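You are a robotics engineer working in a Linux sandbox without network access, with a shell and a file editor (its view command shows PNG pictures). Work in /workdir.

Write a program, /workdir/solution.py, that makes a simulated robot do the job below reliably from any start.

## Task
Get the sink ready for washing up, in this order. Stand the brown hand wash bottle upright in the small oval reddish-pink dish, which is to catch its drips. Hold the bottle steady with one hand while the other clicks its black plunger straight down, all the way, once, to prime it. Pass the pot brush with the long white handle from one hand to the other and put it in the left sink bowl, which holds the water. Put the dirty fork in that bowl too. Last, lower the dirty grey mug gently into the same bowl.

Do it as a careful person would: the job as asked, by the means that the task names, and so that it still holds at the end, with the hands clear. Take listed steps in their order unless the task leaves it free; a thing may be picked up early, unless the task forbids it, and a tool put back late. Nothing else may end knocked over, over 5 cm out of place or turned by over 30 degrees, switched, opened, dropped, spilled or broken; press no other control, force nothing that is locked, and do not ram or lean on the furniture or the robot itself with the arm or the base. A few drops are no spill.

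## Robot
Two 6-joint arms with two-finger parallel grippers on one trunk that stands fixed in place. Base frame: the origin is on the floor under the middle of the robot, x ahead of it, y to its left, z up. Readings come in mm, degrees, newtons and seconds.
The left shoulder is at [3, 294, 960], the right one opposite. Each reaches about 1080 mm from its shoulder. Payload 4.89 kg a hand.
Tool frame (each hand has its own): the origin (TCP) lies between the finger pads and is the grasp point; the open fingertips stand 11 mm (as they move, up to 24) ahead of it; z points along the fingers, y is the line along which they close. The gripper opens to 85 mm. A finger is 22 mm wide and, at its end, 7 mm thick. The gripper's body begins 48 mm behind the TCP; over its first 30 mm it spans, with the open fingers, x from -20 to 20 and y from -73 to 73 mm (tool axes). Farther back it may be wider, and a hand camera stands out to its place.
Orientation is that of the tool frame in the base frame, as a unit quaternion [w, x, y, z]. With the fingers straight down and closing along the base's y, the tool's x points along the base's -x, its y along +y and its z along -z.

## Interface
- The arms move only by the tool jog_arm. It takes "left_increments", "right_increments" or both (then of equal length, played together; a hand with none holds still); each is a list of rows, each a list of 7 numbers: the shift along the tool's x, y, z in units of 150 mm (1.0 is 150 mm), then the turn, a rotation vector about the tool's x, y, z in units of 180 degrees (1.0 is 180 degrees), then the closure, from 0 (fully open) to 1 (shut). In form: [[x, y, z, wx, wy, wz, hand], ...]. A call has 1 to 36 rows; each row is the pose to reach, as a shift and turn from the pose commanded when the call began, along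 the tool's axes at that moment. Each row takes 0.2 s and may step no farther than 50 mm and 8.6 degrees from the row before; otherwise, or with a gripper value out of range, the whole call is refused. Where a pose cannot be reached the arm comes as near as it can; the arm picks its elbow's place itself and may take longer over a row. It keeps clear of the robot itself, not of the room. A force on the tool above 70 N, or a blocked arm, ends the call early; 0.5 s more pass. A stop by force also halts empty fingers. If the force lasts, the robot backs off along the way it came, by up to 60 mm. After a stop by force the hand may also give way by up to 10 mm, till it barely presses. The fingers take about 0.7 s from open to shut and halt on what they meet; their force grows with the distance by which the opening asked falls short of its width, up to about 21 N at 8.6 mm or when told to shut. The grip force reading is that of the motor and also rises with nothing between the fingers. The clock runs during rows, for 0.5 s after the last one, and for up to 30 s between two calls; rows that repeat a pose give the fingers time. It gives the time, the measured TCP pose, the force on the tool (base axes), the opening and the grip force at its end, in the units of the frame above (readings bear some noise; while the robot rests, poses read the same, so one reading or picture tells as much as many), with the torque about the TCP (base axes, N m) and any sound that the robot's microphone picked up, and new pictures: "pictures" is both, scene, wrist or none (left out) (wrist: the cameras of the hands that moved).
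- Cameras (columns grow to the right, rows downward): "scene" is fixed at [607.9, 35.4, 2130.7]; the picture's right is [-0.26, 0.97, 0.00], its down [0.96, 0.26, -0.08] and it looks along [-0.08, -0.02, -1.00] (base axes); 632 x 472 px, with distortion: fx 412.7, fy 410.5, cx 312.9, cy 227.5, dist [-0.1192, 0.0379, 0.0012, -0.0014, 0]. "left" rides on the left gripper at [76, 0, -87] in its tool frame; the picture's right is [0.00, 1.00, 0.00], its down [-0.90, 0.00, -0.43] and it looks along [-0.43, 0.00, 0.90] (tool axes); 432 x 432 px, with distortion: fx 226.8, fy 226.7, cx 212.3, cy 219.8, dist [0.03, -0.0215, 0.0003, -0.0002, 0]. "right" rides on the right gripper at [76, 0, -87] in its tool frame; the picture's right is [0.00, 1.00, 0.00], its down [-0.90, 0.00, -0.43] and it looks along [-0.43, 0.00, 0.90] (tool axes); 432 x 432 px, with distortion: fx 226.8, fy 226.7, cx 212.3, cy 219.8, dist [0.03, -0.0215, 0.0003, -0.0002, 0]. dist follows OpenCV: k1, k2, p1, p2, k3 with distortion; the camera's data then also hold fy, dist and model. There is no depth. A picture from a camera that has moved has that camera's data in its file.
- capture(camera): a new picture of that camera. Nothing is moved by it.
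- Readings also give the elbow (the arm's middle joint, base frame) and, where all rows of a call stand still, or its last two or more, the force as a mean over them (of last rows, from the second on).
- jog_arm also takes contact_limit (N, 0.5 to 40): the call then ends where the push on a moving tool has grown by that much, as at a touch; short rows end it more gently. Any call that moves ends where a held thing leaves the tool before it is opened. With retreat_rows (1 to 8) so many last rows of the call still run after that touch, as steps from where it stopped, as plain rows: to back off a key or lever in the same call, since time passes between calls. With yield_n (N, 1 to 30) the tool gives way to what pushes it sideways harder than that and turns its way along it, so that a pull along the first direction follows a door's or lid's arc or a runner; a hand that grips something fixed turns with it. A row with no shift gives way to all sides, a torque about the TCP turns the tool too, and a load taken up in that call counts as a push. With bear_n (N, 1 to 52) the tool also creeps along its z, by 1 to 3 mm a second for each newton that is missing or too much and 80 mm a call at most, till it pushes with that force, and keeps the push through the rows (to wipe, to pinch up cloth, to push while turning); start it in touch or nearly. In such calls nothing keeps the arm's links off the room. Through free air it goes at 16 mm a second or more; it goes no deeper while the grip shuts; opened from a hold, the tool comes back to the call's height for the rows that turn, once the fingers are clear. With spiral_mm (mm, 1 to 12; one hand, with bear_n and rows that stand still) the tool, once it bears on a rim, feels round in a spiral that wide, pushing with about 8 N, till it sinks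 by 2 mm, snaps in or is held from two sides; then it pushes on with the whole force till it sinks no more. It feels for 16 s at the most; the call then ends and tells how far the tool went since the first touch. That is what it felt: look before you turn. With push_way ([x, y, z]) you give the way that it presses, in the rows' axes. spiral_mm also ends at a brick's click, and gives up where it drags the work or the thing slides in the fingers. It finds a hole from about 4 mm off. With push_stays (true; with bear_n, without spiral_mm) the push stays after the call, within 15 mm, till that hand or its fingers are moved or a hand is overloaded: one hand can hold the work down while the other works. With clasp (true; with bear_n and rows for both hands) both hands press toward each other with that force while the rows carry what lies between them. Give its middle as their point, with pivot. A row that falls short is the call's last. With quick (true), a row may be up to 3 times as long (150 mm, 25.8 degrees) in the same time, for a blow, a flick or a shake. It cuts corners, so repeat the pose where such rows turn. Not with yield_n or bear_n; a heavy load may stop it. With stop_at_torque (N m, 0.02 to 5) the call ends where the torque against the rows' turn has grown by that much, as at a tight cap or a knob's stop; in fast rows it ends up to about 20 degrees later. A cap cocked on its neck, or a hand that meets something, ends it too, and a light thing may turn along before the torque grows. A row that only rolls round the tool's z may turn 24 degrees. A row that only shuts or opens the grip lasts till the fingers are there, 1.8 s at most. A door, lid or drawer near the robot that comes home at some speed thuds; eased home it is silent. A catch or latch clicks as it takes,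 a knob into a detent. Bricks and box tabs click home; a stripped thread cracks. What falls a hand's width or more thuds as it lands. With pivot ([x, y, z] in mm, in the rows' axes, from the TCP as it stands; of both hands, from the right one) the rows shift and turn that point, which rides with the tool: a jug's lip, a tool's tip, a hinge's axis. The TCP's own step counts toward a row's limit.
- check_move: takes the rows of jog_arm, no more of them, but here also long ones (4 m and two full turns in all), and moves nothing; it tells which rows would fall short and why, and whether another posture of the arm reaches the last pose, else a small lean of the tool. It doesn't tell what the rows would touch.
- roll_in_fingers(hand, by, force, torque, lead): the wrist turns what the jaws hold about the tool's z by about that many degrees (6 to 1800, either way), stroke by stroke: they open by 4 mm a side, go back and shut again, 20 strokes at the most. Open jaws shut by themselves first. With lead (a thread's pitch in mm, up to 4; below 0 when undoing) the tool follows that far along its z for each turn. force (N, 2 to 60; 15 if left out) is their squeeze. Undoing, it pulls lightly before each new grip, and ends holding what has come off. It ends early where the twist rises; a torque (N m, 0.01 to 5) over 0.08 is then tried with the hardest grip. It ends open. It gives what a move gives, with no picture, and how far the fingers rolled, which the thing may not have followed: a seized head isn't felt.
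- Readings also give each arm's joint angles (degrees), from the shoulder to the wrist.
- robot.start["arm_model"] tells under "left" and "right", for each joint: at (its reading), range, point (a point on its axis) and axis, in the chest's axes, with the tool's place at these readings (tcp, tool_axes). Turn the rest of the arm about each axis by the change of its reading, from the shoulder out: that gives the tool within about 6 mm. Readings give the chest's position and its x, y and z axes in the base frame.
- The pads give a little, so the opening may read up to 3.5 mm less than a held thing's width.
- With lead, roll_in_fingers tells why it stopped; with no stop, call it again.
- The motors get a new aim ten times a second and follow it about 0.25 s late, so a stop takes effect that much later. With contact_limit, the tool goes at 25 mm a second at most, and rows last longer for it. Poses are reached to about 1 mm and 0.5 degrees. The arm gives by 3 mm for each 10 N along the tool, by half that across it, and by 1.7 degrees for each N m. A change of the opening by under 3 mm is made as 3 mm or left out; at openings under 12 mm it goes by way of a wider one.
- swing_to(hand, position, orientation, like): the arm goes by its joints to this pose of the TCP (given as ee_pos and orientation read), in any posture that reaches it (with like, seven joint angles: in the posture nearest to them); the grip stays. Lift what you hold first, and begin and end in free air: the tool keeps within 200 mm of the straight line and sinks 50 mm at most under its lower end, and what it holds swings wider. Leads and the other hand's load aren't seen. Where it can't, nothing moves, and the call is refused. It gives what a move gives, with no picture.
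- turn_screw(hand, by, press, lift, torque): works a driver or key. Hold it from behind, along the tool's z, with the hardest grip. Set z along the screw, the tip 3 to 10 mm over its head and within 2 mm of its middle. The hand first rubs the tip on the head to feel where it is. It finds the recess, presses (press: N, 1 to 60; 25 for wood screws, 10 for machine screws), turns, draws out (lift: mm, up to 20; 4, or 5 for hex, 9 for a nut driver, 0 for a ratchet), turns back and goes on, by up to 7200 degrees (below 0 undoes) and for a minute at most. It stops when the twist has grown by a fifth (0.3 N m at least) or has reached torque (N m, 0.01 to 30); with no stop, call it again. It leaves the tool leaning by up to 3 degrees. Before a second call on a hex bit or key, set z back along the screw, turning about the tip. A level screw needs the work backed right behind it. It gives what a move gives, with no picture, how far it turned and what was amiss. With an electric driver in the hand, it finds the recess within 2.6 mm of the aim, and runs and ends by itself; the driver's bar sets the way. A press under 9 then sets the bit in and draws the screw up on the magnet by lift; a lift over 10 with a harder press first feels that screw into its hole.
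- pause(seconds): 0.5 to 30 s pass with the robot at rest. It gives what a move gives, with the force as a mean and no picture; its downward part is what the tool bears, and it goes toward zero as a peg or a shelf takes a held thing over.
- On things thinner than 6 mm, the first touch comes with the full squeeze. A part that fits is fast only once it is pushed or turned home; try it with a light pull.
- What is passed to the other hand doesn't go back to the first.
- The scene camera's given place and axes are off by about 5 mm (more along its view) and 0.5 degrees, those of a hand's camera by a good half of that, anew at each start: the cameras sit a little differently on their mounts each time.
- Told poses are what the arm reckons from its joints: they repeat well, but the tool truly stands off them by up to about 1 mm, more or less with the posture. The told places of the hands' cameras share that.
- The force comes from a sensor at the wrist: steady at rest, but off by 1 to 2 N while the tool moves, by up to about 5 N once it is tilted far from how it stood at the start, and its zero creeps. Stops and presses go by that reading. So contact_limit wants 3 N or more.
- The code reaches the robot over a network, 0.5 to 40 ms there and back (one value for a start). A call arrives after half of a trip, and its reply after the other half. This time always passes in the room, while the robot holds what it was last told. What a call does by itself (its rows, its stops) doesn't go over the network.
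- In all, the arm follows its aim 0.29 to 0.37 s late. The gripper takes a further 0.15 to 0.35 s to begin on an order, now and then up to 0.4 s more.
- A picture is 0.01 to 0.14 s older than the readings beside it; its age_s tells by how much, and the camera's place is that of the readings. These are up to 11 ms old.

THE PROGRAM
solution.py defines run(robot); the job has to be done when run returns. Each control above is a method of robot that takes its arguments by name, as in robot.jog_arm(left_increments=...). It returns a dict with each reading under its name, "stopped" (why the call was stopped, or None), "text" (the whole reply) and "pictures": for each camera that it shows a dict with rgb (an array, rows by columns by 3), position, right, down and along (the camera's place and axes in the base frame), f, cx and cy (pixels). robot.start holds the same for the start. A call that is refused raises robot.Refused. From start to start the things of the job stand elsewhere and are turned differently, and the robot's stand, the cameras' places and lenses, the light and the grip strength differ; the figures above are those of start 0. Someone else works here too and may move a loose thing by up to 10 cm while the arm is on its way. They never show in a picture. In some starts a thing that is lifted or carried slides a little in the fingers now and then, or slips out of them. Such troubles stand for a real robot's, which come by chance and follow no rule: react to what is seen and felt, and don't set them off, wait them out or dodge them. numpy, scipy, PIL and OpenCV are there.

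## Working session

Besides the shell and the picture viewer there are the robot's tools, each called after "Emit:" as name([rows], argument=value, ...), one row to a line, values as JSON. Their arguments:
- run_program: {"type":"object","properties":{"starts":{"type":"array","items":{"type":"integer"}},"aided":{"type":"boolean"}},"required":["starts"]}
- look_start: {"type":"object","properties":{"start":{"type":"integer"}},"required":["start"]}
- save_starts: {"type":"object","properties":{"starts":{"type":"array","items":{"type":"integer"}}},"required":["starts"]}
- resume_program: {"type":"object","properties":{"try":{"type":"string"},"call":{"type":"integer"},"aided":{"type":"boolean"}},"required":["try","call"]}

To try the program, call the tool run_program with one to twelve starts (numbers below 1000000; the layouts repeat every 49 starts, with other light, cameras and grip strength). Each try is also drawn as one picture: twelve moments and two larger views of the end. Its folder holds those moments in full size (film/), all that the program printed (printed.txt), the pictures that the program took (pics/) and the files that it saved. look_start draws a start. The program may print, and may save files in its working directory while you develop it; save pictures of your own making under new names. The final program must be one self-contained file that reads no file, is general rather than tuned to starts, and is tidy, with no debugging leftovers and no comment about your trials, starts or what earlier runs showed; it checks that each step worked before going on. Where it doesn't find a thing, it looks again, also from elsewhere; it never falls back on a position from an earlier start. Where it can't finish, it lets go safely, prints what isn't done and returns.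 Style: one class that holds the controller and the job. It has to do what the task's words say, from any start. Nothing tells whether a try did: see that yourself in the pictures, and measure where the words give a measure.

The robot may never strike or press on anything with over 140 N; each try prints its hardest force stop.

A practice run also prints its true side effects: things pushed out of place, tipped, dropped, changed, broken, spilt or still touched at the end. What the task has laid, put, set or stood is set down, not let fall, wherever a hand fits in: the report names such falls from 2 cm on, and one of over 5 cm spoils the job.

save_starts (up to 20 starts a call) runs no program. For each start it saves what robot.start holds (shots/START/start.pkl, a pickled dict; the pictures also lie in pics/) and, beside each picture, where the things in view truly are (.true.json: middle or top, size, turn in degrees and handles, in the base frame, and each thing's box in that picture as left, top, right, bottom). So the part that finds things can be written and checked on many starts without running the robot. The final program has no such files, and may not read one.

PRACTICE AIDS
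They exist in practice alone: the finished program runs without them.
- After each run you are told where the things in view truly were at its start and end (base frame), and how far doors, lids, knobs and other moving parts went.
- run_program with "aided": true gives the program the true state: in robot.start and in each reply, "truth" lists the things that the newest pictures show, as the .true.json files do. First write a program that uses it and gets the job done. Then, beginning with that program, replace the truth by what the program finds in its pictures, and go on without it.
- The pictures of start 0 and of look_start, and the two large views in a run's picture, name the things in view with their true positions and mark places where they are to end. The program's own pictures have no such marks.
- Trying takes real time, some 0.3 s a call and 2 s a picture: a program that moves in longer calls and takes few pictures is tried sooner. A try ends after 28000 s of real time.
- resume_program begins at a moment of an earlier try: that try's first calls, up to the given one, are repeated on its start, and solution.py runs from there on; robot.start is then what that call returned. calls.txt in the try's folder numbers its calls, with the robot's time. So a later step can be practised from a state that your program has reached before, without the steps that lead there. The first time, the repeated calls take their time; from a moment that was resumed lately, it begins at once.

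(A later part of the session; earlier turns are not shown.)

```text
SUM #112 spot fork right ok match 6.1 1.1s K[  58.7  -77.8 -166.9] moved 61.7 3 err [-12.4   8.6   0. ] -5 tilt 2
SUM #121 spot fork right ok match 8.3 0.9s K[  58.8  -69.2 -162.1] moved 10.9 0 err [-15.1   0.4   0. ] 0 tilt 2
SUM #130 spot fork right ok match 9.3 1.1s K[  57.5  -69.6 -162.1] moved 8.1 0 err [-13.7   0.4   0. ] 0 tilt 2
SUM   lowered False [-0.1  0.  10.5]
SUM again   berth fork right K[-66.  44. 750.] yaw -120 tilt 0 cost 10.1 sep 21 armgap 56 q[ 30.  34. 104. 138.  90. -30.]
SUM done after 4
calls 147 t 446.7 real 1100 cpu 147

start 6: the program ran to its end; ended at 466 s after 136 calls; force stops 0; side effects: sink brush was dropped, not set down; pot brush was let fall 13 cm into its place; picture: runs/022_start6/film.png
truly, at the start (base frame, mm): hand wash bottle middle [819.0, 98.0, 1007.0], turned -61.0 degrees; trinket dish middle [303.0, 279.0, 919.0], turned 80.0 degrees; black hand wash pump middle [817.0, 97.0, 1122.0], slid to -0.0 (shut 0.0, open 12.0); pot brush middle [589.0, -572.0, 770.0], turned 12.0 degrees; left sink bowl top [588.0, -95.0, 751.0], turned -90.0 degrees; dirty fork middle [277.0, -141.0, 921.0], turned 93.0 degrees; dirty mug middle [326.0, 567.0, 957.0], turned -135.0 degrees
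truly, at the end (base frame, mm): hand wash bottle middle [819.0, 98.0, 1007.0], turned -61.0 degrees; trinket dish middle [303.0, 279.0, 919.0], turned 80.0 degrees; black hand wash pump middle [817.0, 97.0, 1122.0], slid to -0.0 (shut 0.0, open 12.0); pot brush middle [537.0, -530.0, 768.0], turned 43.0 degrees; left sink bowl top [588.0, -95.0, 751.0], turned -90.0 degrees; dirty mug middle [326.0, 567.0, 957.0], turned -135.0 degrees; pull-down spray head middle [630.0, -453.0, 1108.0], slid to -0.0 (shut 0.0, open 60.0); tap spout middle [746.0, -348.0, 1314.0], turned to 0.0 degrees (shut 0.0, open -75.0)
truly, parts that move: black hand wash pump slides from 0 (shut) to 12 (open) mm: -0 at the start, -0 to -0 on the way, -0 at the end; pull-down spray head slides from 0 (shut) to 60 (open) mm: -0 at the start, -0 to -0 on the way, -0 at the end; tap spout turns from 0 (shut) to -75 (open) degrees: 0 at the start, 0 to 0 on the way, 0 at the end; utensil drawer slides from 0 (shut) to 400 (open) mm: 0 at the start, 0 to 0 on the way, 0 at the end; grey hand soap pump slides from 0 (shut) to 12 (open) mm: -0 at the start, -0 to -0 on the way, -0 at the end; soap dispenser pump slides from 0 (shut) to 14 (open) mm: -0 at the start, -0 to -0 on the way, -0 at the end; tap heat collar turns from 0 (shut) to 60 (open) degrees: 0 at the start, 0 to 0 on the way, 0 at the end; tap lever turns from 0 (shut) to 40 (open) degrees: 0 at the start, 0 to 0 on the way, 0 at the end
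SUM inject brush right 7 of 47
SUM lost brush call 29 w 0.0 at [-124.6 -375.4  949.8] yaw 70 tilt 0
SUM #31 spot brush right NO match -3.9 1.8s K[-173.7 -313.5   88.6] err [ -7.8 176.3   2. ] 46 tilt 13
SUM #34 spot brush left NO match 3.9 2.6s K[ -54.8 -440.3   46.9] err [-7.3  2.5  2. ] 4 tilt 13
SUM #37 spot brush right NO match 1.0 2.5s K[-207.1 -330.4   71.1] err [-43.8 186.7 165. ] 28 tilt 13
SUM #40 spot brush left NO match 2.1 2.2s K[ -45.3 -430.9   47.4] err [6.1 2.8 2. ] 4 tilt 13
SUM #44 spot brush right NO match 1.2 2.0s K[-192.2 -299.1  -91.9] err [-11.6 199.5   2. ] -135 tilt 13
SUM #47 spot brush left NO match 2.4 1.8s K[-373.5 -210.7  -93.7] err [    -83.9     387.7 -100762. ] -137 tilt 13
SUM #50 spot brush right NO match 1.6 2.8s K[ -25.7 -158.2  179.5] err [206.3 189.   38. ] 136 tilt 13
SUM #53 spot brush left NO match 3.9 2.5s K[  69.4 -156.8    3.5] err [276.8 125.3  38. ] -40 tilt 13
SUM #56 spot brush right NO match 4.8 1.9s K[ -39.5 -162.5   -3.6] err [193.3 195.3  38. ] -47 tilt 13
SUM #59 spot brush left NO match 4.9 2.1s K[ -48.5 -162.8   -5.1] err [186.4 201.2  38. ] -48 tilt 13
SUM #62 spot brush right NO match 1.7 2.2s K[ -36.6 -585.1   -1.5] err [ -92.7 -115.9  165. ] -45 tilt 13
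SUM #65 spot brush right NO match 1.8 2.1s K[-128.2 -369.5   70. ] err [-12.7 104.3   2. ] 27 tilt 13
SUM #68 spot brush right ok match 5.8 1.6s K[  85.2 -153.9    4. ] moved 339.8 66 err [290.3 116.6  38. ] -39 tilt 13
SUM #71 spot brush right NO match -3.9 0.8s K[  83.6 -167.4   -4.9] err [279.9 107.8  38. ] -48 tilt 13
SUM #74 spot brush right ok match 3.9 1.8s K[  85.1 -153.     4.2] moved 0.9 0 err [290.9 117.2  38. ] -39 tilt 13
SUM #76 spot brush right NO match -1.3 1.2s K[  89.3 -167.5   -4.5] err [284.  103.8  38. ] -48 tilt 13
SUM #79 spot brush right NO match 4.8 2.1s K[ -64.9 -161.7   -6.2] err [175.2 213.2  38. ] -49 tilt 13
SUM #82 spot brush left ok match 3.8 1.6s K[  83.8 -162.2    3.3] moved 9.3 1 err [283.7 111.4  38. ] -40 tilt 13
SUM #85 spot brush right ok match 6.4 1.7s K[  86.8 -162.    -1.3] moved 3.0 5 err [286.  109.6  38. ] -44 tilt 13
SUM FAIL no hand can get at the brush
SUM inject fork right 17 of 31
SUM lost fork call 100 w 0.0 at [ -4.8 -35.8 929.7] yaw -31 tilt 0
SUM inject fork right 7 of 15
SUM lost fork call 115 w 0.0 at [ 51.6   9.4 799.2] yaw -71 tilt 0
SUM #134 spot brush right NO match 0.2 0.8s K[  62.1 -125.5    3.2] err [292.8 153.   38. ] -40 tilt 13
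SUM done after 2
calls 136 t 466.4 real 1151 cpu 152

start 7: the program ran to its end; ended at 399 s after 127 calls; force stops 0; side effects: sink brush was dropped, not set down; pot brush was let fall 11 cm into its place; picture: runs/022_start7/film.png
truly, at the start (base frame, mm): hand wash bottle middle [952.0, 136.0, 1007.0], turned -134.0 degrees; trinket dish middle [425.0, 258.0, 919.0], turned -114.0 degrees; black hand wash pump middle [950.0, 138.0, 1122.0], slid to -0.0 (shut 0.0, open 12.0); pot brush middle [689.0, -522.0, 770.0], turned 12.0 degrees; left sink bowl top [688.0, -45.0, 751.0], turned -90.0 degrees; dirty fork middle [401.0, -167.0, 921.0], turned -84.0 degrees; dirty mug middle [558.0, 676.0, 957.0], turned 63.0 degrees
truly, at the end (base frame, mm): hand wash bottle middle [952.0, 136.0, 1007.0], turned -134.0 degrees; trinket dish middle [425.0, 258.0, 919.0], turned -114.0 degrees; black hand wash pump middle [950.0, 138.0, 1122.0], slid to -0.0 (shut 0.0, open 12.0); pot brush middle [635.0, -30.0, 802.0], turned -87.0 degrees; left sink bowl top [688.0, -45.0, 751.0], turned -90.0 degrees; dirty mug middle [558.0, 676.0, 957.0], turned 63.0 degrees; big plastic cup middle [426.0, -878.0, 1052.0], turned -45.0 degrees; big plastic cup middle [426.0, -878.0, 1032.0], turned -113.0 degrees; big plastic cup middle [426.0, -878.0, 1012.0], turned -90.0 degrees; cleaning vinegar jug middle [572.0, -891.0, 1067.0], turned -89.0 degrees
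truly, parts that move: black hand wash pump slides from 0 (shut) to 12 (open) mm: -0 at the start, -0 to -0 on the way, -0 at the end; utensil drawer slides from 0 (shut) to 400 (open) mm: 0 at the start, 0 to 0 on the way, 0 at the end; grey hand soap pump slides from 0 (shut) to 12 (open) mm: -0 at the start, -0 to -0 on the way, -0 at the end; pull-down spray head slides from 0 (shut) to 60 (open) mm: -0 at the start, -0 to -0 on the way, -0 at the end; tap spout turns from 0 (shut) to -75 (open) degrees: 0 at the start, 0 to 0 on the way, 0 at the end; soap dispenser pump slides from 0 (shut) to 14 (open) mm: -0 at the start, -0 to -0 on the way, -0 at the end; tap heat collar turns from 0 (shut) to 60 (open) degrees: 0 at the start, 0 to 0 on the way, 0 at the end
SUM inject brush right 40 of 57
SUM lost brush call 30 w 0.0 at [-116.8  -87.8 1009.7] yaw -139 tilt 0
SUM inject brush left 10 of 17
SUM lost brush call 52 w 0.0 at [ -3.9  29.2 885.7] yaw 35 tilt 0
SUM done after 2
SUM inject fork right 3 of 36
SUM lost fork call 91 w 0.0 at [-227.9  -99.3  965.3] yaw -51 tilt 0
SUM #93 spot fork right ok match 17.6 2.8s K[-247.2 -104.6  -70.9] moved 58.8 20 err [0.4 0.2 0. ] -0 tilt 1
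SUM inject fork right 11 of 26
SUM lost fork call 106 w 0.0 at [-40.4 -25.4 905.8] yaw -155 tilt 1
SUM done after 2
calls 127 t 399.5 real 1033 cpu 140

start 9: the program ran to its end; ended at 770 s after 205 calls; force stops 0; side effects: sink brush was dropped, not set down; used fork was dropped, not set down; pot brush was let fall 43 cm into its place; dirty fork was let fall 10 cm into its place; picture: runs/022_start9/film.png
truly, at the start (base frame, mm): hand wash bottle middle [871.0, 37.0, 1007.0], turned 44.0 degrees; trinket dish middle [328.0, 208.0, 919.0], turned -2.0 degrees; black hand wash pump middle [873.0, 35.0, 1122.0], slid to -0.0 (shut 0.0, open 12.0); pot brush middle [589.0, -622.0, 770.0], turned 12.0 degrees; left sink bowl top [588.0, -145.0, 751.0], turned -90.0 degrees; dirty fork middle [288.0, -483.0, 921.0], turned 74.0 degrees; dirty mug middle [317.0, 502.0, 957.0], turned 30.0 degrees
truly, at the end (base frame, mm): hand wash bottle middle [871.0, 37.0, 1007.0], turned 44.0 degrees; trinket dish middle [328.0, 208.0, 919.0], turned -2.0 degrees; black hand wash pump middle [873.0, 35.0, 1122.0], slid to -0.0 (shut 0.0, open 12.0); pot brush middle [512.0, -145.0, 802.0], turned 74.0 degrees; left sink bowl top [588.0, -145.0, 751.0], turned -90.0 degrees; dirty mug middle [317.0, 502.0, 957.0], turned 30.0 degrees; pull-down spray head middle [630.0, -503.0, 1108.0], slid to -0.0 (shut 0.0, open 60.0); tap spout middle [746.0, -398.0, 1314.0], turned to 0.0 degrees (shut 0.0, open -75.0)
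truly, parts that move: black hand wash pump slides from 0 (shut) to 12 (open) mm: -0 at the start, -0 to -0 on the way, -0 at the end; pull-down spray head slides from 0 (shut) to 60 (open) mm: -0 at the start, -0 to -0 on the way, -0 at the end; tap spout turns from 0 (shut) to -75 (open) degrees: 0 at the start, 0 to 0 on the way, 0 at the end; utensil drawer slides from 0 (shut) to 400 (open) mm: 0 at the start, 0 to 0 on the way, 0 at the end; grey hand soap pump slides from 0 (shut) to 12 (open) mm: -0 at the start, -0 to -0 on the way, -0 at the end; soap dispenser pump slides from 0 (shut) to 14 (open) mm: -0 at the start, -0 to -0 on the way, -0 at the end; tap heat collar turns from 0 (shut) to 60 (open) degrees: 0 at the start, 0 to 0 on the way, 0 at the end; tap lever turns from 0 (shut) to 40 (open) degrees: 0 at the start, 0 to 0 on the way, 0 at the end
  26.1 130.9] err [-5.2 -3.7  7. ] 8 tilt 91
SUM #136 spot fork right NO match 2.2 2.5s K[ 70.8  43.1 127.2] err [ -3.9 -33.1   7. ] 4 tilt 91
SUM #139 spot fork left NO match 2.1 2.5s K[ 67.3  47.  118.2] err [  1.3 -32.2   7. ] -5 tilt 91
SUM #142 spot fork right NO match 4.9 2.2s K[-176.9   19.1  -93.6] err [110.3 188.    7. ] 144 tilt 91
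SUM #145 spot fork left NO match 2.1 2.4s K[-347.1  -86.6   83.2] err [    113.8     388.4 -100743. ] -40 tilt 91
SUM #148 spot fork right NO match 4.8 2.7s K[ 55.1  32.5 130.6] err [ -4.2 -14.1   7. ] 8 tilt 91
SUM #151 spot fork left NO match 0.3 2.6s K[ 51.7  25.3 131.5] err [-8.4 -7.4  7. ] 9 tilt 91
SUM #153 spot fork left NO match 1.3 2.4s K[ 63.6  40.4 132.4] err [ -2.2 -25.5   7. ] 10 tilt 91
SUM #156 spot fork right NO match 2.0 2.4s K[ 66.9  44.2 119.8] err [ -0.8 -30.3   7. ] -3 tilt 91
SUM #159 spot fork right NO match 2.0 2.1s K[ 66.9  44.2 119.8] err [ -0.8 -30.4   7. ] -3 tilt 91
SUM #162 spot fork left NO match 2.0 2.5s K[ 66.9  44.2 119.8] err [ -0.8 -30.4   7. ] -3 tilt 91
SUM #166 spot fork right NO match 2.0 2.2s K[ 66.9  44.2 119.8] err [ -0.8 -30.3   7. ] -3 tilt 91
SUM #169 spot fork left NO match 2.0 2.3s K[ 66.9  44.2 119.9] err [ -0.8 -30.4   7. ] -3 tilt 91
SUM #171 spot fork left NO match 1.4 2.2s K[ 72.3  36.3 114.2] err [-10.4 -30.6   7. ] -9 tilt 91
SUM #174 spot fork right NO match 1.3 2.5s K[ 64.7  37.7 131.8] err [ -5.1 -25.    7. ] 9 tilt 91
SUM #177 spot fork right NO match 2.0 2.8s K[ 66.9  44.2 119.8] err [ -0.8 -30.3   7. ] -3 tilt 91
SUM #180 spot fork left NO match 2.5 2.9s K[-10.5 610.2 175.9] err [ 516.7 -272.2  167. ] 53 tilt 91
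SUM #183 spot fork right NO match 2.0 2.5s K[ 66.9  44.2 119.8] err [ -0.8 -30.3   7. ] -3 tilt 91
SUM #186 spot fork right NO match 2.0 2.5s K[ 66.9  44.2 119.8] err [ -0.8 -30.4   7. ] -3 tilt 91
SUM #189 spot fork left NO match 2.0 2.4s K[ 66.9  44.2 119.8] err [ -0.8 -30.3   7. ] -3 tilt 91
SUM #192 spot fork left NO match 2.0 2.8s K[ 66.9  44.2 119.8] err [ -0.8 -30.4   7. ] -3 tilt 91
SUM #195 spot fork right NO match 2.0 2.9s K[ 66.9  44.2 119.9] err [ -0.8 -30.4   7. ] -3 tilt 91
SUM #198 spot fork left NO match 2.0 2.9s K[ 66.9  44.2 119.9] err [ -0.8 -30.3   7. ] -3 tilt 91
SUM #201 spot fork left NO match 2.0 2.8s K[ 66.9  44.2 119.9] err [ -0.8 -30.4   7. ] -3 tilt 91
SUM #204 spot fork left NO match 2.0 3.0s K[ 66.9  44.2 119.9] err [ -0.8 -30.4   7. ] -3 tilt 91
SUM FAIL the fork is nowhere to be seen
calls 205 t 769.7 real 1591 cpu 214

start 10: the program ran to its end; ended at 506 s after 163 calls; force stops 0; side effects: sink brush was dropped, not set down; pot brush was let fall 36 cm into its place; dirty fork was let fall 5 cm into its place; picture: runs/022_start10/film.png
truly, at the start (base frame, mm): hand wash bottle middle [1018.0, -398.0, 1007.0], turned 11.0 degrees; trinket dish middle [519.0, -195.0, 919.0], turned -88.0 degrees; black hand wash pump middle [1018.0, -401.0, 1122.0], slid to -0.0 (shut 0.0, open 12.0); pot brush middle [739.0, -1072.0, 770.0], turned 12.0 degrees; left sink bowl top [738.0, -595.0, 751.0], turned -90.0 degrees; dirty fork middle [478.0, -791.0, 921.0], turned -91.0 degrees; dirty mug middle [479.0, 69.0, 957.0], turned 59.0 degrees
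truly, at the end (base frame, mm): hand wash bottle middle [1018.0, -398.0, 1007.0], turned 11.0 degrees; trinket dish middle [519.0, -195.0, 919.0], turned -88.0 degrees; black hand wash pump middle [1018.0, -401.0, 1122.0], slid to -0.0 (shut 0.0, open 12.0); pot brush middle [672.0, -595.0, 802.0], turned 69.0 degrees; left sink bowl top [738.0, -595.0, 751.0], turned -90.0 degrees; dirty mug middle [479.0, 69.0, 957.0], turned 59.0 degrees
truly, parts that move: black hand wash pump slides from 0 (shut) to 12 (open) mm: -0 at the start, -0 to -0 on the way, -0 at the end; utensil drawer slides from 0 (shut) to 400 (open) mm: 0 at the start, 0 to 0 on the way, 0 at the end; grey hand soap pump slides from 0 (shut) to 12 (open) mm: -0 at the start, -0 to -0 on the way, -0 at the end; tap spout turns from 0 (shut) to -75 (open) degrees: 0 at the start, 0 to 0 on the way, 0 at the end; pull-down spray head slides from 0 (shut) to 60 (open) mm: -0 at the start, -0 to -0 on the way, -0 at the end; soap dispenser pump slides from 0 (shut) to 14 (open) mm: -0 at the start, -0 to -0 on the way, -0 at the end; tap lever turns from 0 (shut) to 40 (open) degrees: 0 at the start, 0 to 0 on the way, 0 at the end; tap heat collar turns from 0 (shut) to 60 (open) degrees: 0 at the start, 0 to 0 on the way, 0 at the end
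SUM inject brush right 21 of 70
SUM lost brush call 30 w 0.0 at [-231.1 -266.9 1145.8] yaw 105 tilt 0
SUM #32 spot brush right NO match 5.0 2.6s K[ -85.1 -169.4 -173.4] err [-181.9  292.3   48. ] -161 tilt 167
SUM #35 spot brush right NO match 4.8 2.6s K[ -62.7 -155.4 -177.3] err [-163.2  311.    48. ] -164 tilt 167
SUM #38 spot brush right NO match -0.9 1.9s K[-171.3 -371.6   90.6] err [-220.9   76.    12. ] 103 tilt 167
SUM #41 spot brush right NO match 4.5 2.4s K[ -26.7 -160.9   -1.9] err [-126.8  313.6   48. ] 11 tilt 167
SUM #44 spot brush right ok match 5.2 1.8s K[  28.  -490.2  -14.2] moved 512.6 119 err [-0.2  4.7 12. ] -1 tilt 167
SUM inject brush right 9 of 26
SUM lost brush call 86 w 0.0 at [ -45.4  123.5 1148.3] yaw -11 tilt 9
SUM #89 spot brush right NO match 3.0 1.8s K[ 65.2 156.3  -3.7] err [260.5 -92.    4. ] -74 tilt 10
SUM done after 3
SUM #114 spot fork right ok match 14.3 3.6s K[-285.8 -198.1 -102.9] moved 23.7 12 err [ 1.5 -0.3  0. ] -0 tilt 0
SUM inject fork right 18 of 35
SUM lost fork call 127 w 0.0 at [-39.7 -45.1 943.4] yaw 27 tilt 0
SUM inject fork right 36 of 43
SUM lost fork call 142 w 0.0 at [ 69.7   9.2 811.2] yaw -88 tilt 0
SUM done after 2
calls 163 t 505.8 real 1132 cpu 127
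```

```bash
cd /workdir && wc -l src/*.py && cat build.sh && cat src/1_head.py
```

```text
  340 src/1_head.py
  341 src/2_vision.py
  694 src/3_job.py
 1375 total
#!/bin/sh
cd /workdir
cat src/1_head.py src/2_vision.py src/3_job.py > solution.py
[ "$1" = dev ] && cat dev.py >> solution.py
python3 -c "import ast;ast.parse(open('solution.py').read())" && wc -l solution.py
"""Get the sink ready for washing up.

The hand wash bottle is stood in the dish and primed, the pot brush is passed
from hand to hand into the left bowl, and the fork and the mug follow it.

Lengths are in mm and angles in degrees; a pose is a 4 x 4 matrix in the base
frame. The sink frame lies on the floor under the middle of the left bowl, with
x toward the wall and y to the left. It is found anew in the first pictures.
"""
import contextlib

import cv2
import numpy as np
from scipy.spatial.transform import Rotation

HANDS = ("left", "right")
OTHER = {"left": "right", "right": "left"}
SIDE = {"left": 1.0, "right": -1.0}
OPEN = 85.0


# ---------------------------------------------------------------- geometry

def shift(x, y, z):
    """Translations; the arguments may be arrays."""
    offset = np.stack(np.broadcast_arrays(x, y, z), -1)
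    pose = np.zeros(offset.shape[:-1] + (4, 4)) + np.eye(4)
    pose[..., :3, 3] = offset
    return pose


def turn(axis, degrees):
    """Rotations about "x", "y" or "z"; the angle may be an array."""
    angle = np.radians(degrees)
    i, j = {"x": (1, 2), "y": (2, 0), "z": (0, 1)}[axis]
    pose = np.zeros(np.shape(angle) + (4, 4)) + np.eye(4)
    pose[..., i, i] = pose[..., j, j] = np.cos(angle)
    pose[..., j, i] = np.sin(angle)
    pose[..., i, j] = -np.sin(angle)
    return pose


def pointing(heading, dip, roll=0.0):
    """Tool orientations: fingers toward `heading`, `dip` under the level."""
    return turn("z", heading) @ turn("y", np.add(dip, 90.0)) @ turn("z", roll)


def apply(pose, points):
    """Points (..., n, 3) carried by poses (..., 4, 4)."""
    return points @ np.swapaxes(pose[..., :3, :3], -1, -2) + pose[..., None, :3, 3]


def place_of(pose):
    return pose[..., :3, 3]


def heading_of(pose):
    return np.degrees(np.arctan2(pose[..., 1, 0], pose[..., 0, 0]))


def flat(pose):
    """The x, y and heading of a pose."""
    return np.r_[place_of(pose)[:2], heading_of(pose)]


def length(vectors):
    return np.sqrt(np.sum(np.square(vectors), -1))


def wrap(angle, period=360.0):
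    return (angle + period / 2) % period - period / 2


def apart(a, b):
    """Distance and angle between poses."""
    trace = np.sum(a[..., :3, :3] * b[..., :3, :3], (-1, -2))
    return length(place_of(a) - place_of(b)), np.degrees(np.arccos(np.clip((trace - 1) / 2, -1, 1)))


def blend(a, b, shares):
    """Poses on the straight way from a to b."""
    shares = np.asarray(shares, float)[:, None]
    twist = Rotation.from_matrix(a[:3, :3].T @ b[:3, :3]).as_rotvec()
    poses = shift(*(place_of(a) + shares * (place_of(b) - place_of(a))).T)
    poses[:, :3, :3] = a[:3, :3] @ Rotation.from_rotvec(shares * twist).as_matrix()
    return poses


def paced(poses, pace, joints):
    """A fine chain of poses thinned to rows of at most `pace` mm that start and end softly and rush no joint."""
    distance, angle = apart(poses[:-1], poses[1:])
    swing = np.nan_to_num(np.abs(wrap(np.diff(joints, axis=0))).max(1))
    done = np.r_[0, np.cumsum(np.max([distance / pace, angle / min(7.0, 2 + pace / 6), swing / 9], 0))]
    count = int(np.ceil(done[-1])) + (2 if pace > 15 else 1)
    speed = np.minimum(np.minimum(np.arange(count) + 1, count - np.arange(count)), 3 if pace > 15 else 1)
    marks = np.interp(np.cumsum(speed) / speed.sum() * done[-1], done, np.arange(len(poses)))
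    below = np.minimum(marks.astype(int), len(poses) - 2)
    return np.concatenate([blend(poses[i], poses[i + 1], [mark - i]) for i, mark in zip(below, marks)])


def connect(start, goal, clear, draw):
    """Corners of a clear way between two states, by random trees grown from both ends, or None."""
    def advance(a, b):
        states = np.linspace(a, b, int(length(b - a) / 14) + 2)[1:]
        blocked = np.flatnonzero(~clear(states))
        return (b, True) if not len(blocked) else (states[blocked[0] - 2] if blocked[0] > 2 else None, False)

    def grow(tree, target):
        branch = min(tree, key=lambda chain: length(chain[-1] - target))
        state, arrived = advance(branch[-1], target)
        if state is not None:
            tree.append(branch + [state])
        return state, arrived

    if advance(start, goal)[1]:
        return [start, goal]
    trees = [[start]], [[goal]]
    for count in range(400):
        state, _ = grow(trees[count % 2], draw(count))
        if state is not None and grow(trees[1 - count % 2], state)[1]:
            break
    else:
        return None
    way = trees[0][-1] + trees[1][-1][-2::-1]
    for share in (0.5, 0.3, 0.7, 0.5, 0.25, 0.5):
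        dense = [p for a, b in zip(way, way[1:]) for p in (a, a + share * (b - a))] + [goal]
        way, i = [start], 0
        while i < len(dense) - 1:
            i = next(j for j in range(len(dense) - 1, i, -1) if j == i + 1 or advance(dense[i], dense[j])[1])
            way.append(dense[i])
    return way


def cheapest(cost, further_cost, batch=1):
    """Index and total of the best choice; `further_cost` of indices is only asked for while it can matter."""
    best, total = None, np.inf
    order = np.argsort(cost)
    for part in np.split(order, np.arange(batch, len(order), batch)):
        if cost[part[0]] >= total:
            break
        totals = cost[part] + further_cost(part)
        if totals.min() < total:
            best, total = part[np.argmin(totals)], totals.min()
    return best, total


def grid(*values):
    """All combinations of the values, as flat arrays."""
    return [v.ravel().astype(float) for v in np.meshgrid(*values, indexing="ij")]


def beads(start, end, radius, count):
    """Spheres (x, y, z, radius) strung along a line."""
    return np.c_[np.linspace(start, end, count), np.full(count, radius)]


def ring(rx, ry, z, count):
    angle = np.arange(count) * 2 * np.pi / count
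    return np.c_[rx * np.cos(angle), ry * np.sin(angle), np.full(count, float(z))]


def box_distance(points, boxes):
    """Signed distance to the nearest of the boxes (x0, x1, y0, y1, z0, z1)."""
    nearest = np.full(points.shape[:-1], np.inf, np.float32)
    x, y, z = np.moveaxis(points, -1, 0)
    for x0, x1, y0, y1, z0, z1 in boxes:
        dx, dy, dz = np.maximum(x0 - x, x - x1), np.maximum(y0 - y, y - y1), np.maximum(z0 - z, z - z1)
        outside = np.sqrt(np.maximum(dx, 0) ** 2 + np.maximum(dy, 0) ** 2 + np.maximum(dz, 0) ** 2)
        nearest = np.minimum(nearest, outside + np.minimum(np.maximum(np.maximum(dx, dy), dz), 0))
    return nearest


def sphere_distance(points, spheres):
    """Distance from points (..., n, 3) to the nearest of the spheres (..., m, 4)."""
    centres = spheres[..., :3]
    square = (np.sum(points ** 2, -1)[..., None] + np.sum(centres ** 2, -1)[..., None, :]
              - 2 * points @ np.swapaxes(centres, -1, -2))
    return np.min(np.sqrt(np.maximum(square, 0)) - spheres[..., None, :, 3], -1)


def carried(pose, spheres):
    """Spheres (n, 4) carried by poses (..., 4, 4)."""
    centres = apply(pose, spheres[:, :3])
    return np.concatenate([centres, np.broadcast_to(spheres[:, 3:], centres.shape[:-1] + (1,))], -1)


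# --------------------------------------------------------------- the robot

ARM_ROOT = np.array([60.0, 420.0, 960.0])  # of the left arm; the right one is its mirror image
UPPER_ARM, FOREARM, WRIST_LINK, TOOL_LENGTH = 425.0, 392.0, 100.0, 242.0
SHOULDER_OUT, ELBOW_OUT, WRIST_OUT = 138.0, 7.0, 134.0
JOINT_LOW = np.array([-150.0, -75.0, 8.0, -60.0, 16.0, -170.0])
JOINT_HIGH = np.array([150.0, 100.0, 158.0, 266.0, 164.0, 170.0])
JOINT_LEVER = np.array([9.0, 9.0, 7.0, 3.5, 3.5, 1.2])  # mm that a degree of each joint is worth
STAND = [(-220, 170, -540, 540, 0, 800), (-130, -55, -40, 40, 700, 1500), (-150, 50, -130, 130, 1430, 1640)]
CAMERA_MOUNT = shift(76.0, 0.0, -87.0) @ turn("y", -25.5) @ turn("z", 90.0)


def arm_frames(hand, joints):
    """Tool poses and spheres round the links for joint angles (..., 6)."""
    q = np.radians(joints)[..., None]
    mirror = np.array([1.0, SIDE[hand], 1.0])
    east, north, up = np.eye(3)
    ahead = np.cos(q[..., 0, :]) * east - np.sin(q[..., 0, :]) * north
    aside = np.sin(q[..., 0, :]) * east + np.cos(q[..., 0, :]) * north

    def leaning(angle):
        return np.sin(angle) * ahead + np.cos(angle) * up

    upper, fore = leaning(q[..., 1, :]), leaning(q[..., 1, :] + q[..., 2, :])
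    pitch = q[..., 1, :] + q[..., 2, :] - q[..., 3, :]
    link = leaning(pitch + np.pi / 2)
    z = leaning(pitch + np.pi) * np.sin(q[..., 4, :]) - aside * np.cos(q[..., 4, :])
    x = np.cross(z, link) * np.sin(q[..., 5, :]) - link * np.cos(q[..., 5, :])
    shoulder = ARM_ROOT - SHOULDER_OUT * aside
    elbow = ARM_ROOT - ELBOW_OUT * aside + UPPER_ARM * upper
    wrist1 = elbow + FOREARM * fore
    wrist2 = wrist1 - (WRIST_OUT - ELBOW_OUT) * aside
    wrist3 = wrist2 + WRIST_LINK * link
    balls = [(shoulder + d * aside, radius) for d, radius in ((130, 61), (50, 61), (-18, 78))]
    balls += [(shoulder + d * upper, 56) for d in (70, 140, 210, 280, 350)]
    balls += [(elbow - d * aside, 66) for d in (0, 70, 140)]
    balls += [(elbow + d * fore, 48) for d in (75, 135, 195, 255, 315)]
    balls += [(wrist1 - d * aside, 60) for d in (-3, 42, 85)]
    balls += [(wrist2 + d * link, 56) for d in (-6, 50)]
    balls += [(wrist3 - 8 * z, 52), (wrist3 + 42 * z, 46), (wrist3 + 82 * z, 43)]
    centres = np.stack([centre for centre, _ in balls], -2) * mirror
    radii = np.broadcast_to(np.array([[r] for _, r in balls], float), centres.shape[:-1] + (1,))
    tool = shift(*np.moveaxis((wrist3 + TOOL_LENGTH * z) * mirror, -1, 0))
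    tool[..., :3, :3] = np.stack([x * mirror, np.cross(z * mirror, x * mirror), z * mirror], -1)
    return tool, np.concatenate([centres, radii], -1)


def arm_joints(hand, tool):
    """Joint angles, elbow up and wrist unflipped, for tool poses; NaN where out of reach."""
    mirror = np.array([1.0, SIDE[hand], 1.0])
    x, z = tool[..., :3, 0] * mirror, tool[..., :3, 2] * mirror
    wrist = place_of(tool) * mirror - TOOL_LENGTH * z - ARM_ROOT
    with np.errstate(invalid="ignore"):
        swing = np.arctan2(wrist[..., 1], wrist[..., 0]) + np.arcsin(WRIST_OUT / length(wrist[..., :2]))
        ahead = np.stack([np.cos(swing), np.sin(swing), 0 * swing], -1)
        bend = np.arccos(np.clip(z[..., 0] * ahead[..., 1] - z[..., 1] * ahead[..., 0], -1, 1))
        pitch = np.arctan2(np.sum(z * ahead, -1), z[..., 2])
        link = np.sin(pitch)[..., None] * [0.0, 0.0, 1.0] - np.cos(pitch)[..., None] * ahead
        out = np.sum((wrist - WRIST_LINK * link) * ahead, -1)
        high = wrist[..., 2] - WRIST_LINK * link[..., 2]
        elbow = np.arccos((out ** 2 + high ** 2 - UPPER_ARM ** 2 - FOREARM ** 2) / (2 * UPPER_ARM * FOREARM))
    lean = np.arctan2(out, high) - np.arctan2(FOREARM * np.sin(elbow), UPPER_ARM + FOREARM * np.cos(elbow))
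    roll = np.arctan2(np.sum(x * np.cross(z, link), -1), -np.sum(x * link, -1))
    joints = np.degrees(np.stack([-swing, lean, elbow, lean + elbow + np.pi - pitch, bend, roll], -1))
    joints[..., 3] = wrap(joints[..., 3] - 103) + 103
    return joints


def posture_slack(joints):
    """Degrees to the nearest joint limit or singular posture; below 0 if beyond one."""
    lean, fore = np.radians(joints[..., 1]), np.radians(joints[..., 1] + joints[..., 2])
    reach = (UPPER_ARM * np.sin(lean) + FOREARM * np.sin(fore)
             + WRIST_LINK * np.cos(fore - np.radians(joints[..., 3])))
    slack = np.minimum(np.min(np.minimum(joints - JOINT_LOW, JOINT_HIGH - joints), -1), (reach - 90) / 4)
    return np.nan_to_num(slack, nan=-99.0)


def fingertip(opening):
    """How far the fingertips stand ahead of the TCP."""
    return np.sqrt(57.0 ** 2 - (opening / 2 - 5.2) ** 2) - 32.6


def gripper_spheres(opening):
    """Spheres round the gripper and its camera, in the tool frame; the eight at the fingertips come first."""
    half, tip = opening / 2, fingertip(opening)
    knuckle = np.interp(opening, [0, 42, 85], [56, 61, 68]), np.interp(opening, [0, 42, 85], [-68, -77, -91])
    quarter = np.vstack([[(7, half + 4, tip - 4, 4.5), (5, half + 7, tip - 14, 7.5), (5, half + 7, tip - 27, 7.5),
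                          (8, half + 10, tip - 46, 11)],
                         beads((6, half + 24, tip - 54), (6, knuckle[0] - 2, knuckle[1]), 11, 4)])
    fingers = (quarter[:, None] * [(1, 1, 1, 1), (1, -1, 1, 1), (-1, 1, 1, 1), (-1, -1, 1, 1)]).reshape(-1, 4)
    body = [(0, 16, -70, 23), (0, -16, -70, 23), (0, 28, -90, 23), (0, -28, -90, 23), (0, 0, -122, 41),
            (82, 0, -101, 23), (55, 0, -114, 14), (-44, 0, -96, 18), (-44, 0, -116, 18)]
    return np.vstack([fingers, body])


# ------------------------------------------------ the kitchen (sink frame)

COUNTER, DECK, WATER, BOWL_FLOOR, COUNTER_EDGE, WALL = 910.0, 913.0, 800.0, 750.0, -328.0, 315.0
BOWLS = {"left": (-12.0, 0.0, 190.0, 190.0), "right": (-12.0, -390.0, 190.0, 177.0)}  # middle, half size
DRAIN = np.array([[5.0, 22.0, 755.0, 46.0]])  # a sphere round the plug of the left bowl
FURNITURE = [
    (WALL, 900, -3000, 3000, 0, 2600), (-2000, 900, 1330, 3000, 0, 2600),  # walls
    (-500, -320, -1250, -560, 0, 880),                                 # dishwasher door
    (-152, 290, 250, 595, 900, 1046), (55, 290, 252, 605, 900, 1110),  # dish rack
    (72, 304, 222, 578, 1120, 1138), (80, 296, 234, 566, 1100, 1120),  # baking pan
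    (268, WALL, -325, -48, 900, 1182),                                 # cutting board
    (225, WALL, -620, -330, 900, 1085), (110, WALL, -900, -610, 900, 1180),  # sponges and brushes
    (-330, -10, -1150, -765, 900, 1235),                               # jug and cups
]
FITTINGS = np.vstack([
    beads((240, -187, 930), (240, -187, 1020), 30, 4), beads((240, -187, 1050), (238, -190, 1350), 20, 11),
    beads((230, -230, 990), (218, -256, 1078), 20, 4), beads((215, -203, 1153), (29, -329, 1154), 18, 9),
    beads((226, -200, 1385), (185, -236, 1445), 22, 3), beads((160, -258, 1463), (118, -293, 1463), 22, 3),
    beads((92, -315, 1445), (52, -349, 1385), 22, 3), beads((42, -358, 1350), (40, -358, 1052), 23, 12),  # tap
    beads((272, 61, 935), (272, 61, 1025), 28, 4), beads((257, 92, 935), (257, 92, 1025), 28, 4),
    [(264, 76, 1050, 24), (263, 75, 1075, 16), (243, 65, 1080, 10)],  # the other soap bottle
])


def bowl_inset(points, bowl):
    """How far points lie inside the walls of a bowl, seen from above."""
    x, y, half_x, half_y = BOWLS[bowl]
    dx, dy = np.abs(points[..., 0] - x) - half_x + 65, np.abs(points[..., 1] - y) - half_y + 65
    return 65 - np.hypot(np.maximum(dx, 0), np.maximum(dy, 0)) - np.minimum(np.maximum(dx, dy), 0)


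def kitchen_distance(points):
    """Signed distance to the counter, the sink and what stands round it."""
    x, y, z = np.moveaxis(points, -1, 0)
    top = np.where((x > -247) & (y > -610) & (y < 237), DECK, COUNTER)
    inset = np.maximum(bowl_inset(points, "left"), bowl_inset(points, "right")) - 0.04 * np.maximum(DECK - z, 0)
    free, above, deep = np.maximum(inset, COUNTER_EDGE - x), z - top, z - BOWL_FLOOR
    gap = np.hypot(np.maximum(free, 0), np.maximum(above, 0)) + np.minimum(np.maximum(free, above), 0)
    fillet = 28 - np.hypot(np.maximum(28 - inset, 0), np.maximum(28 - deep, 0))
    in_bowl = (inset > 0) & (above < 0)
    gap = np.where(in_bowl, np.minimum(gap, np.where(inset < 28, np.where(deep < 28, fillet, gap), deep)), gap)
    return np.minimum(np.minimum(gap, box_distance(points, FURNITURE)), sphere_distance(points, FITTINGS))


# --------------------------------------------------------------- the things
# Upright things have their origin under their middle. The bottle's nozzle points along -y,
# the mug's handle, the fork's prongs and the brush's head along x.

COLLAR, PUMP_TOP, PUMP_STROKE, DISH_FLOOR, MUG_HEIGHT, MUG_WALL = 172.0, 218.0, 12.0, 4.0, 95.0, 37.0
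MIDDLE = {"bottle": (0, 0, 130), "dish": (0, 0, 10), "brush": (0, 0, 0), "fork": (0, 0, 8), "mug": (0, 0, 60)}
BULK = {
    "bottle": np.vstack([beads((0, 0, 28), (0, 0, 128), 31, 5), beads((0, 0, 165), (0, 0, 207), 15, 3),
                         [(0, -26, 210, 10)]]),
    "dish": np.c_[np.vstack([ring(44, 30, 10, 10), [(0, 0, 8)]]), np.full(11, 12.0)],
    "brush": np.vstack([beads((-100, 0, 0), (50, 0, 0), 11, 9), beads((84, -13, 4), (84, 13, 4), 22, 2)]),
    "fork": np.vstack([beads((-90, 0, 8), (20, 0, 8), 8, 8), beads((42, 0, 13), (88, 0, 13), 13, 3)]),
    "mug": np.vstack([np.c_[ring(24, 24, z, 6), np.full(6, 18.0)] for z in (17, 47, 79)]
                     + [beads((56, 0, 35), (56, 0, 72), 15, 2)]),
}
```

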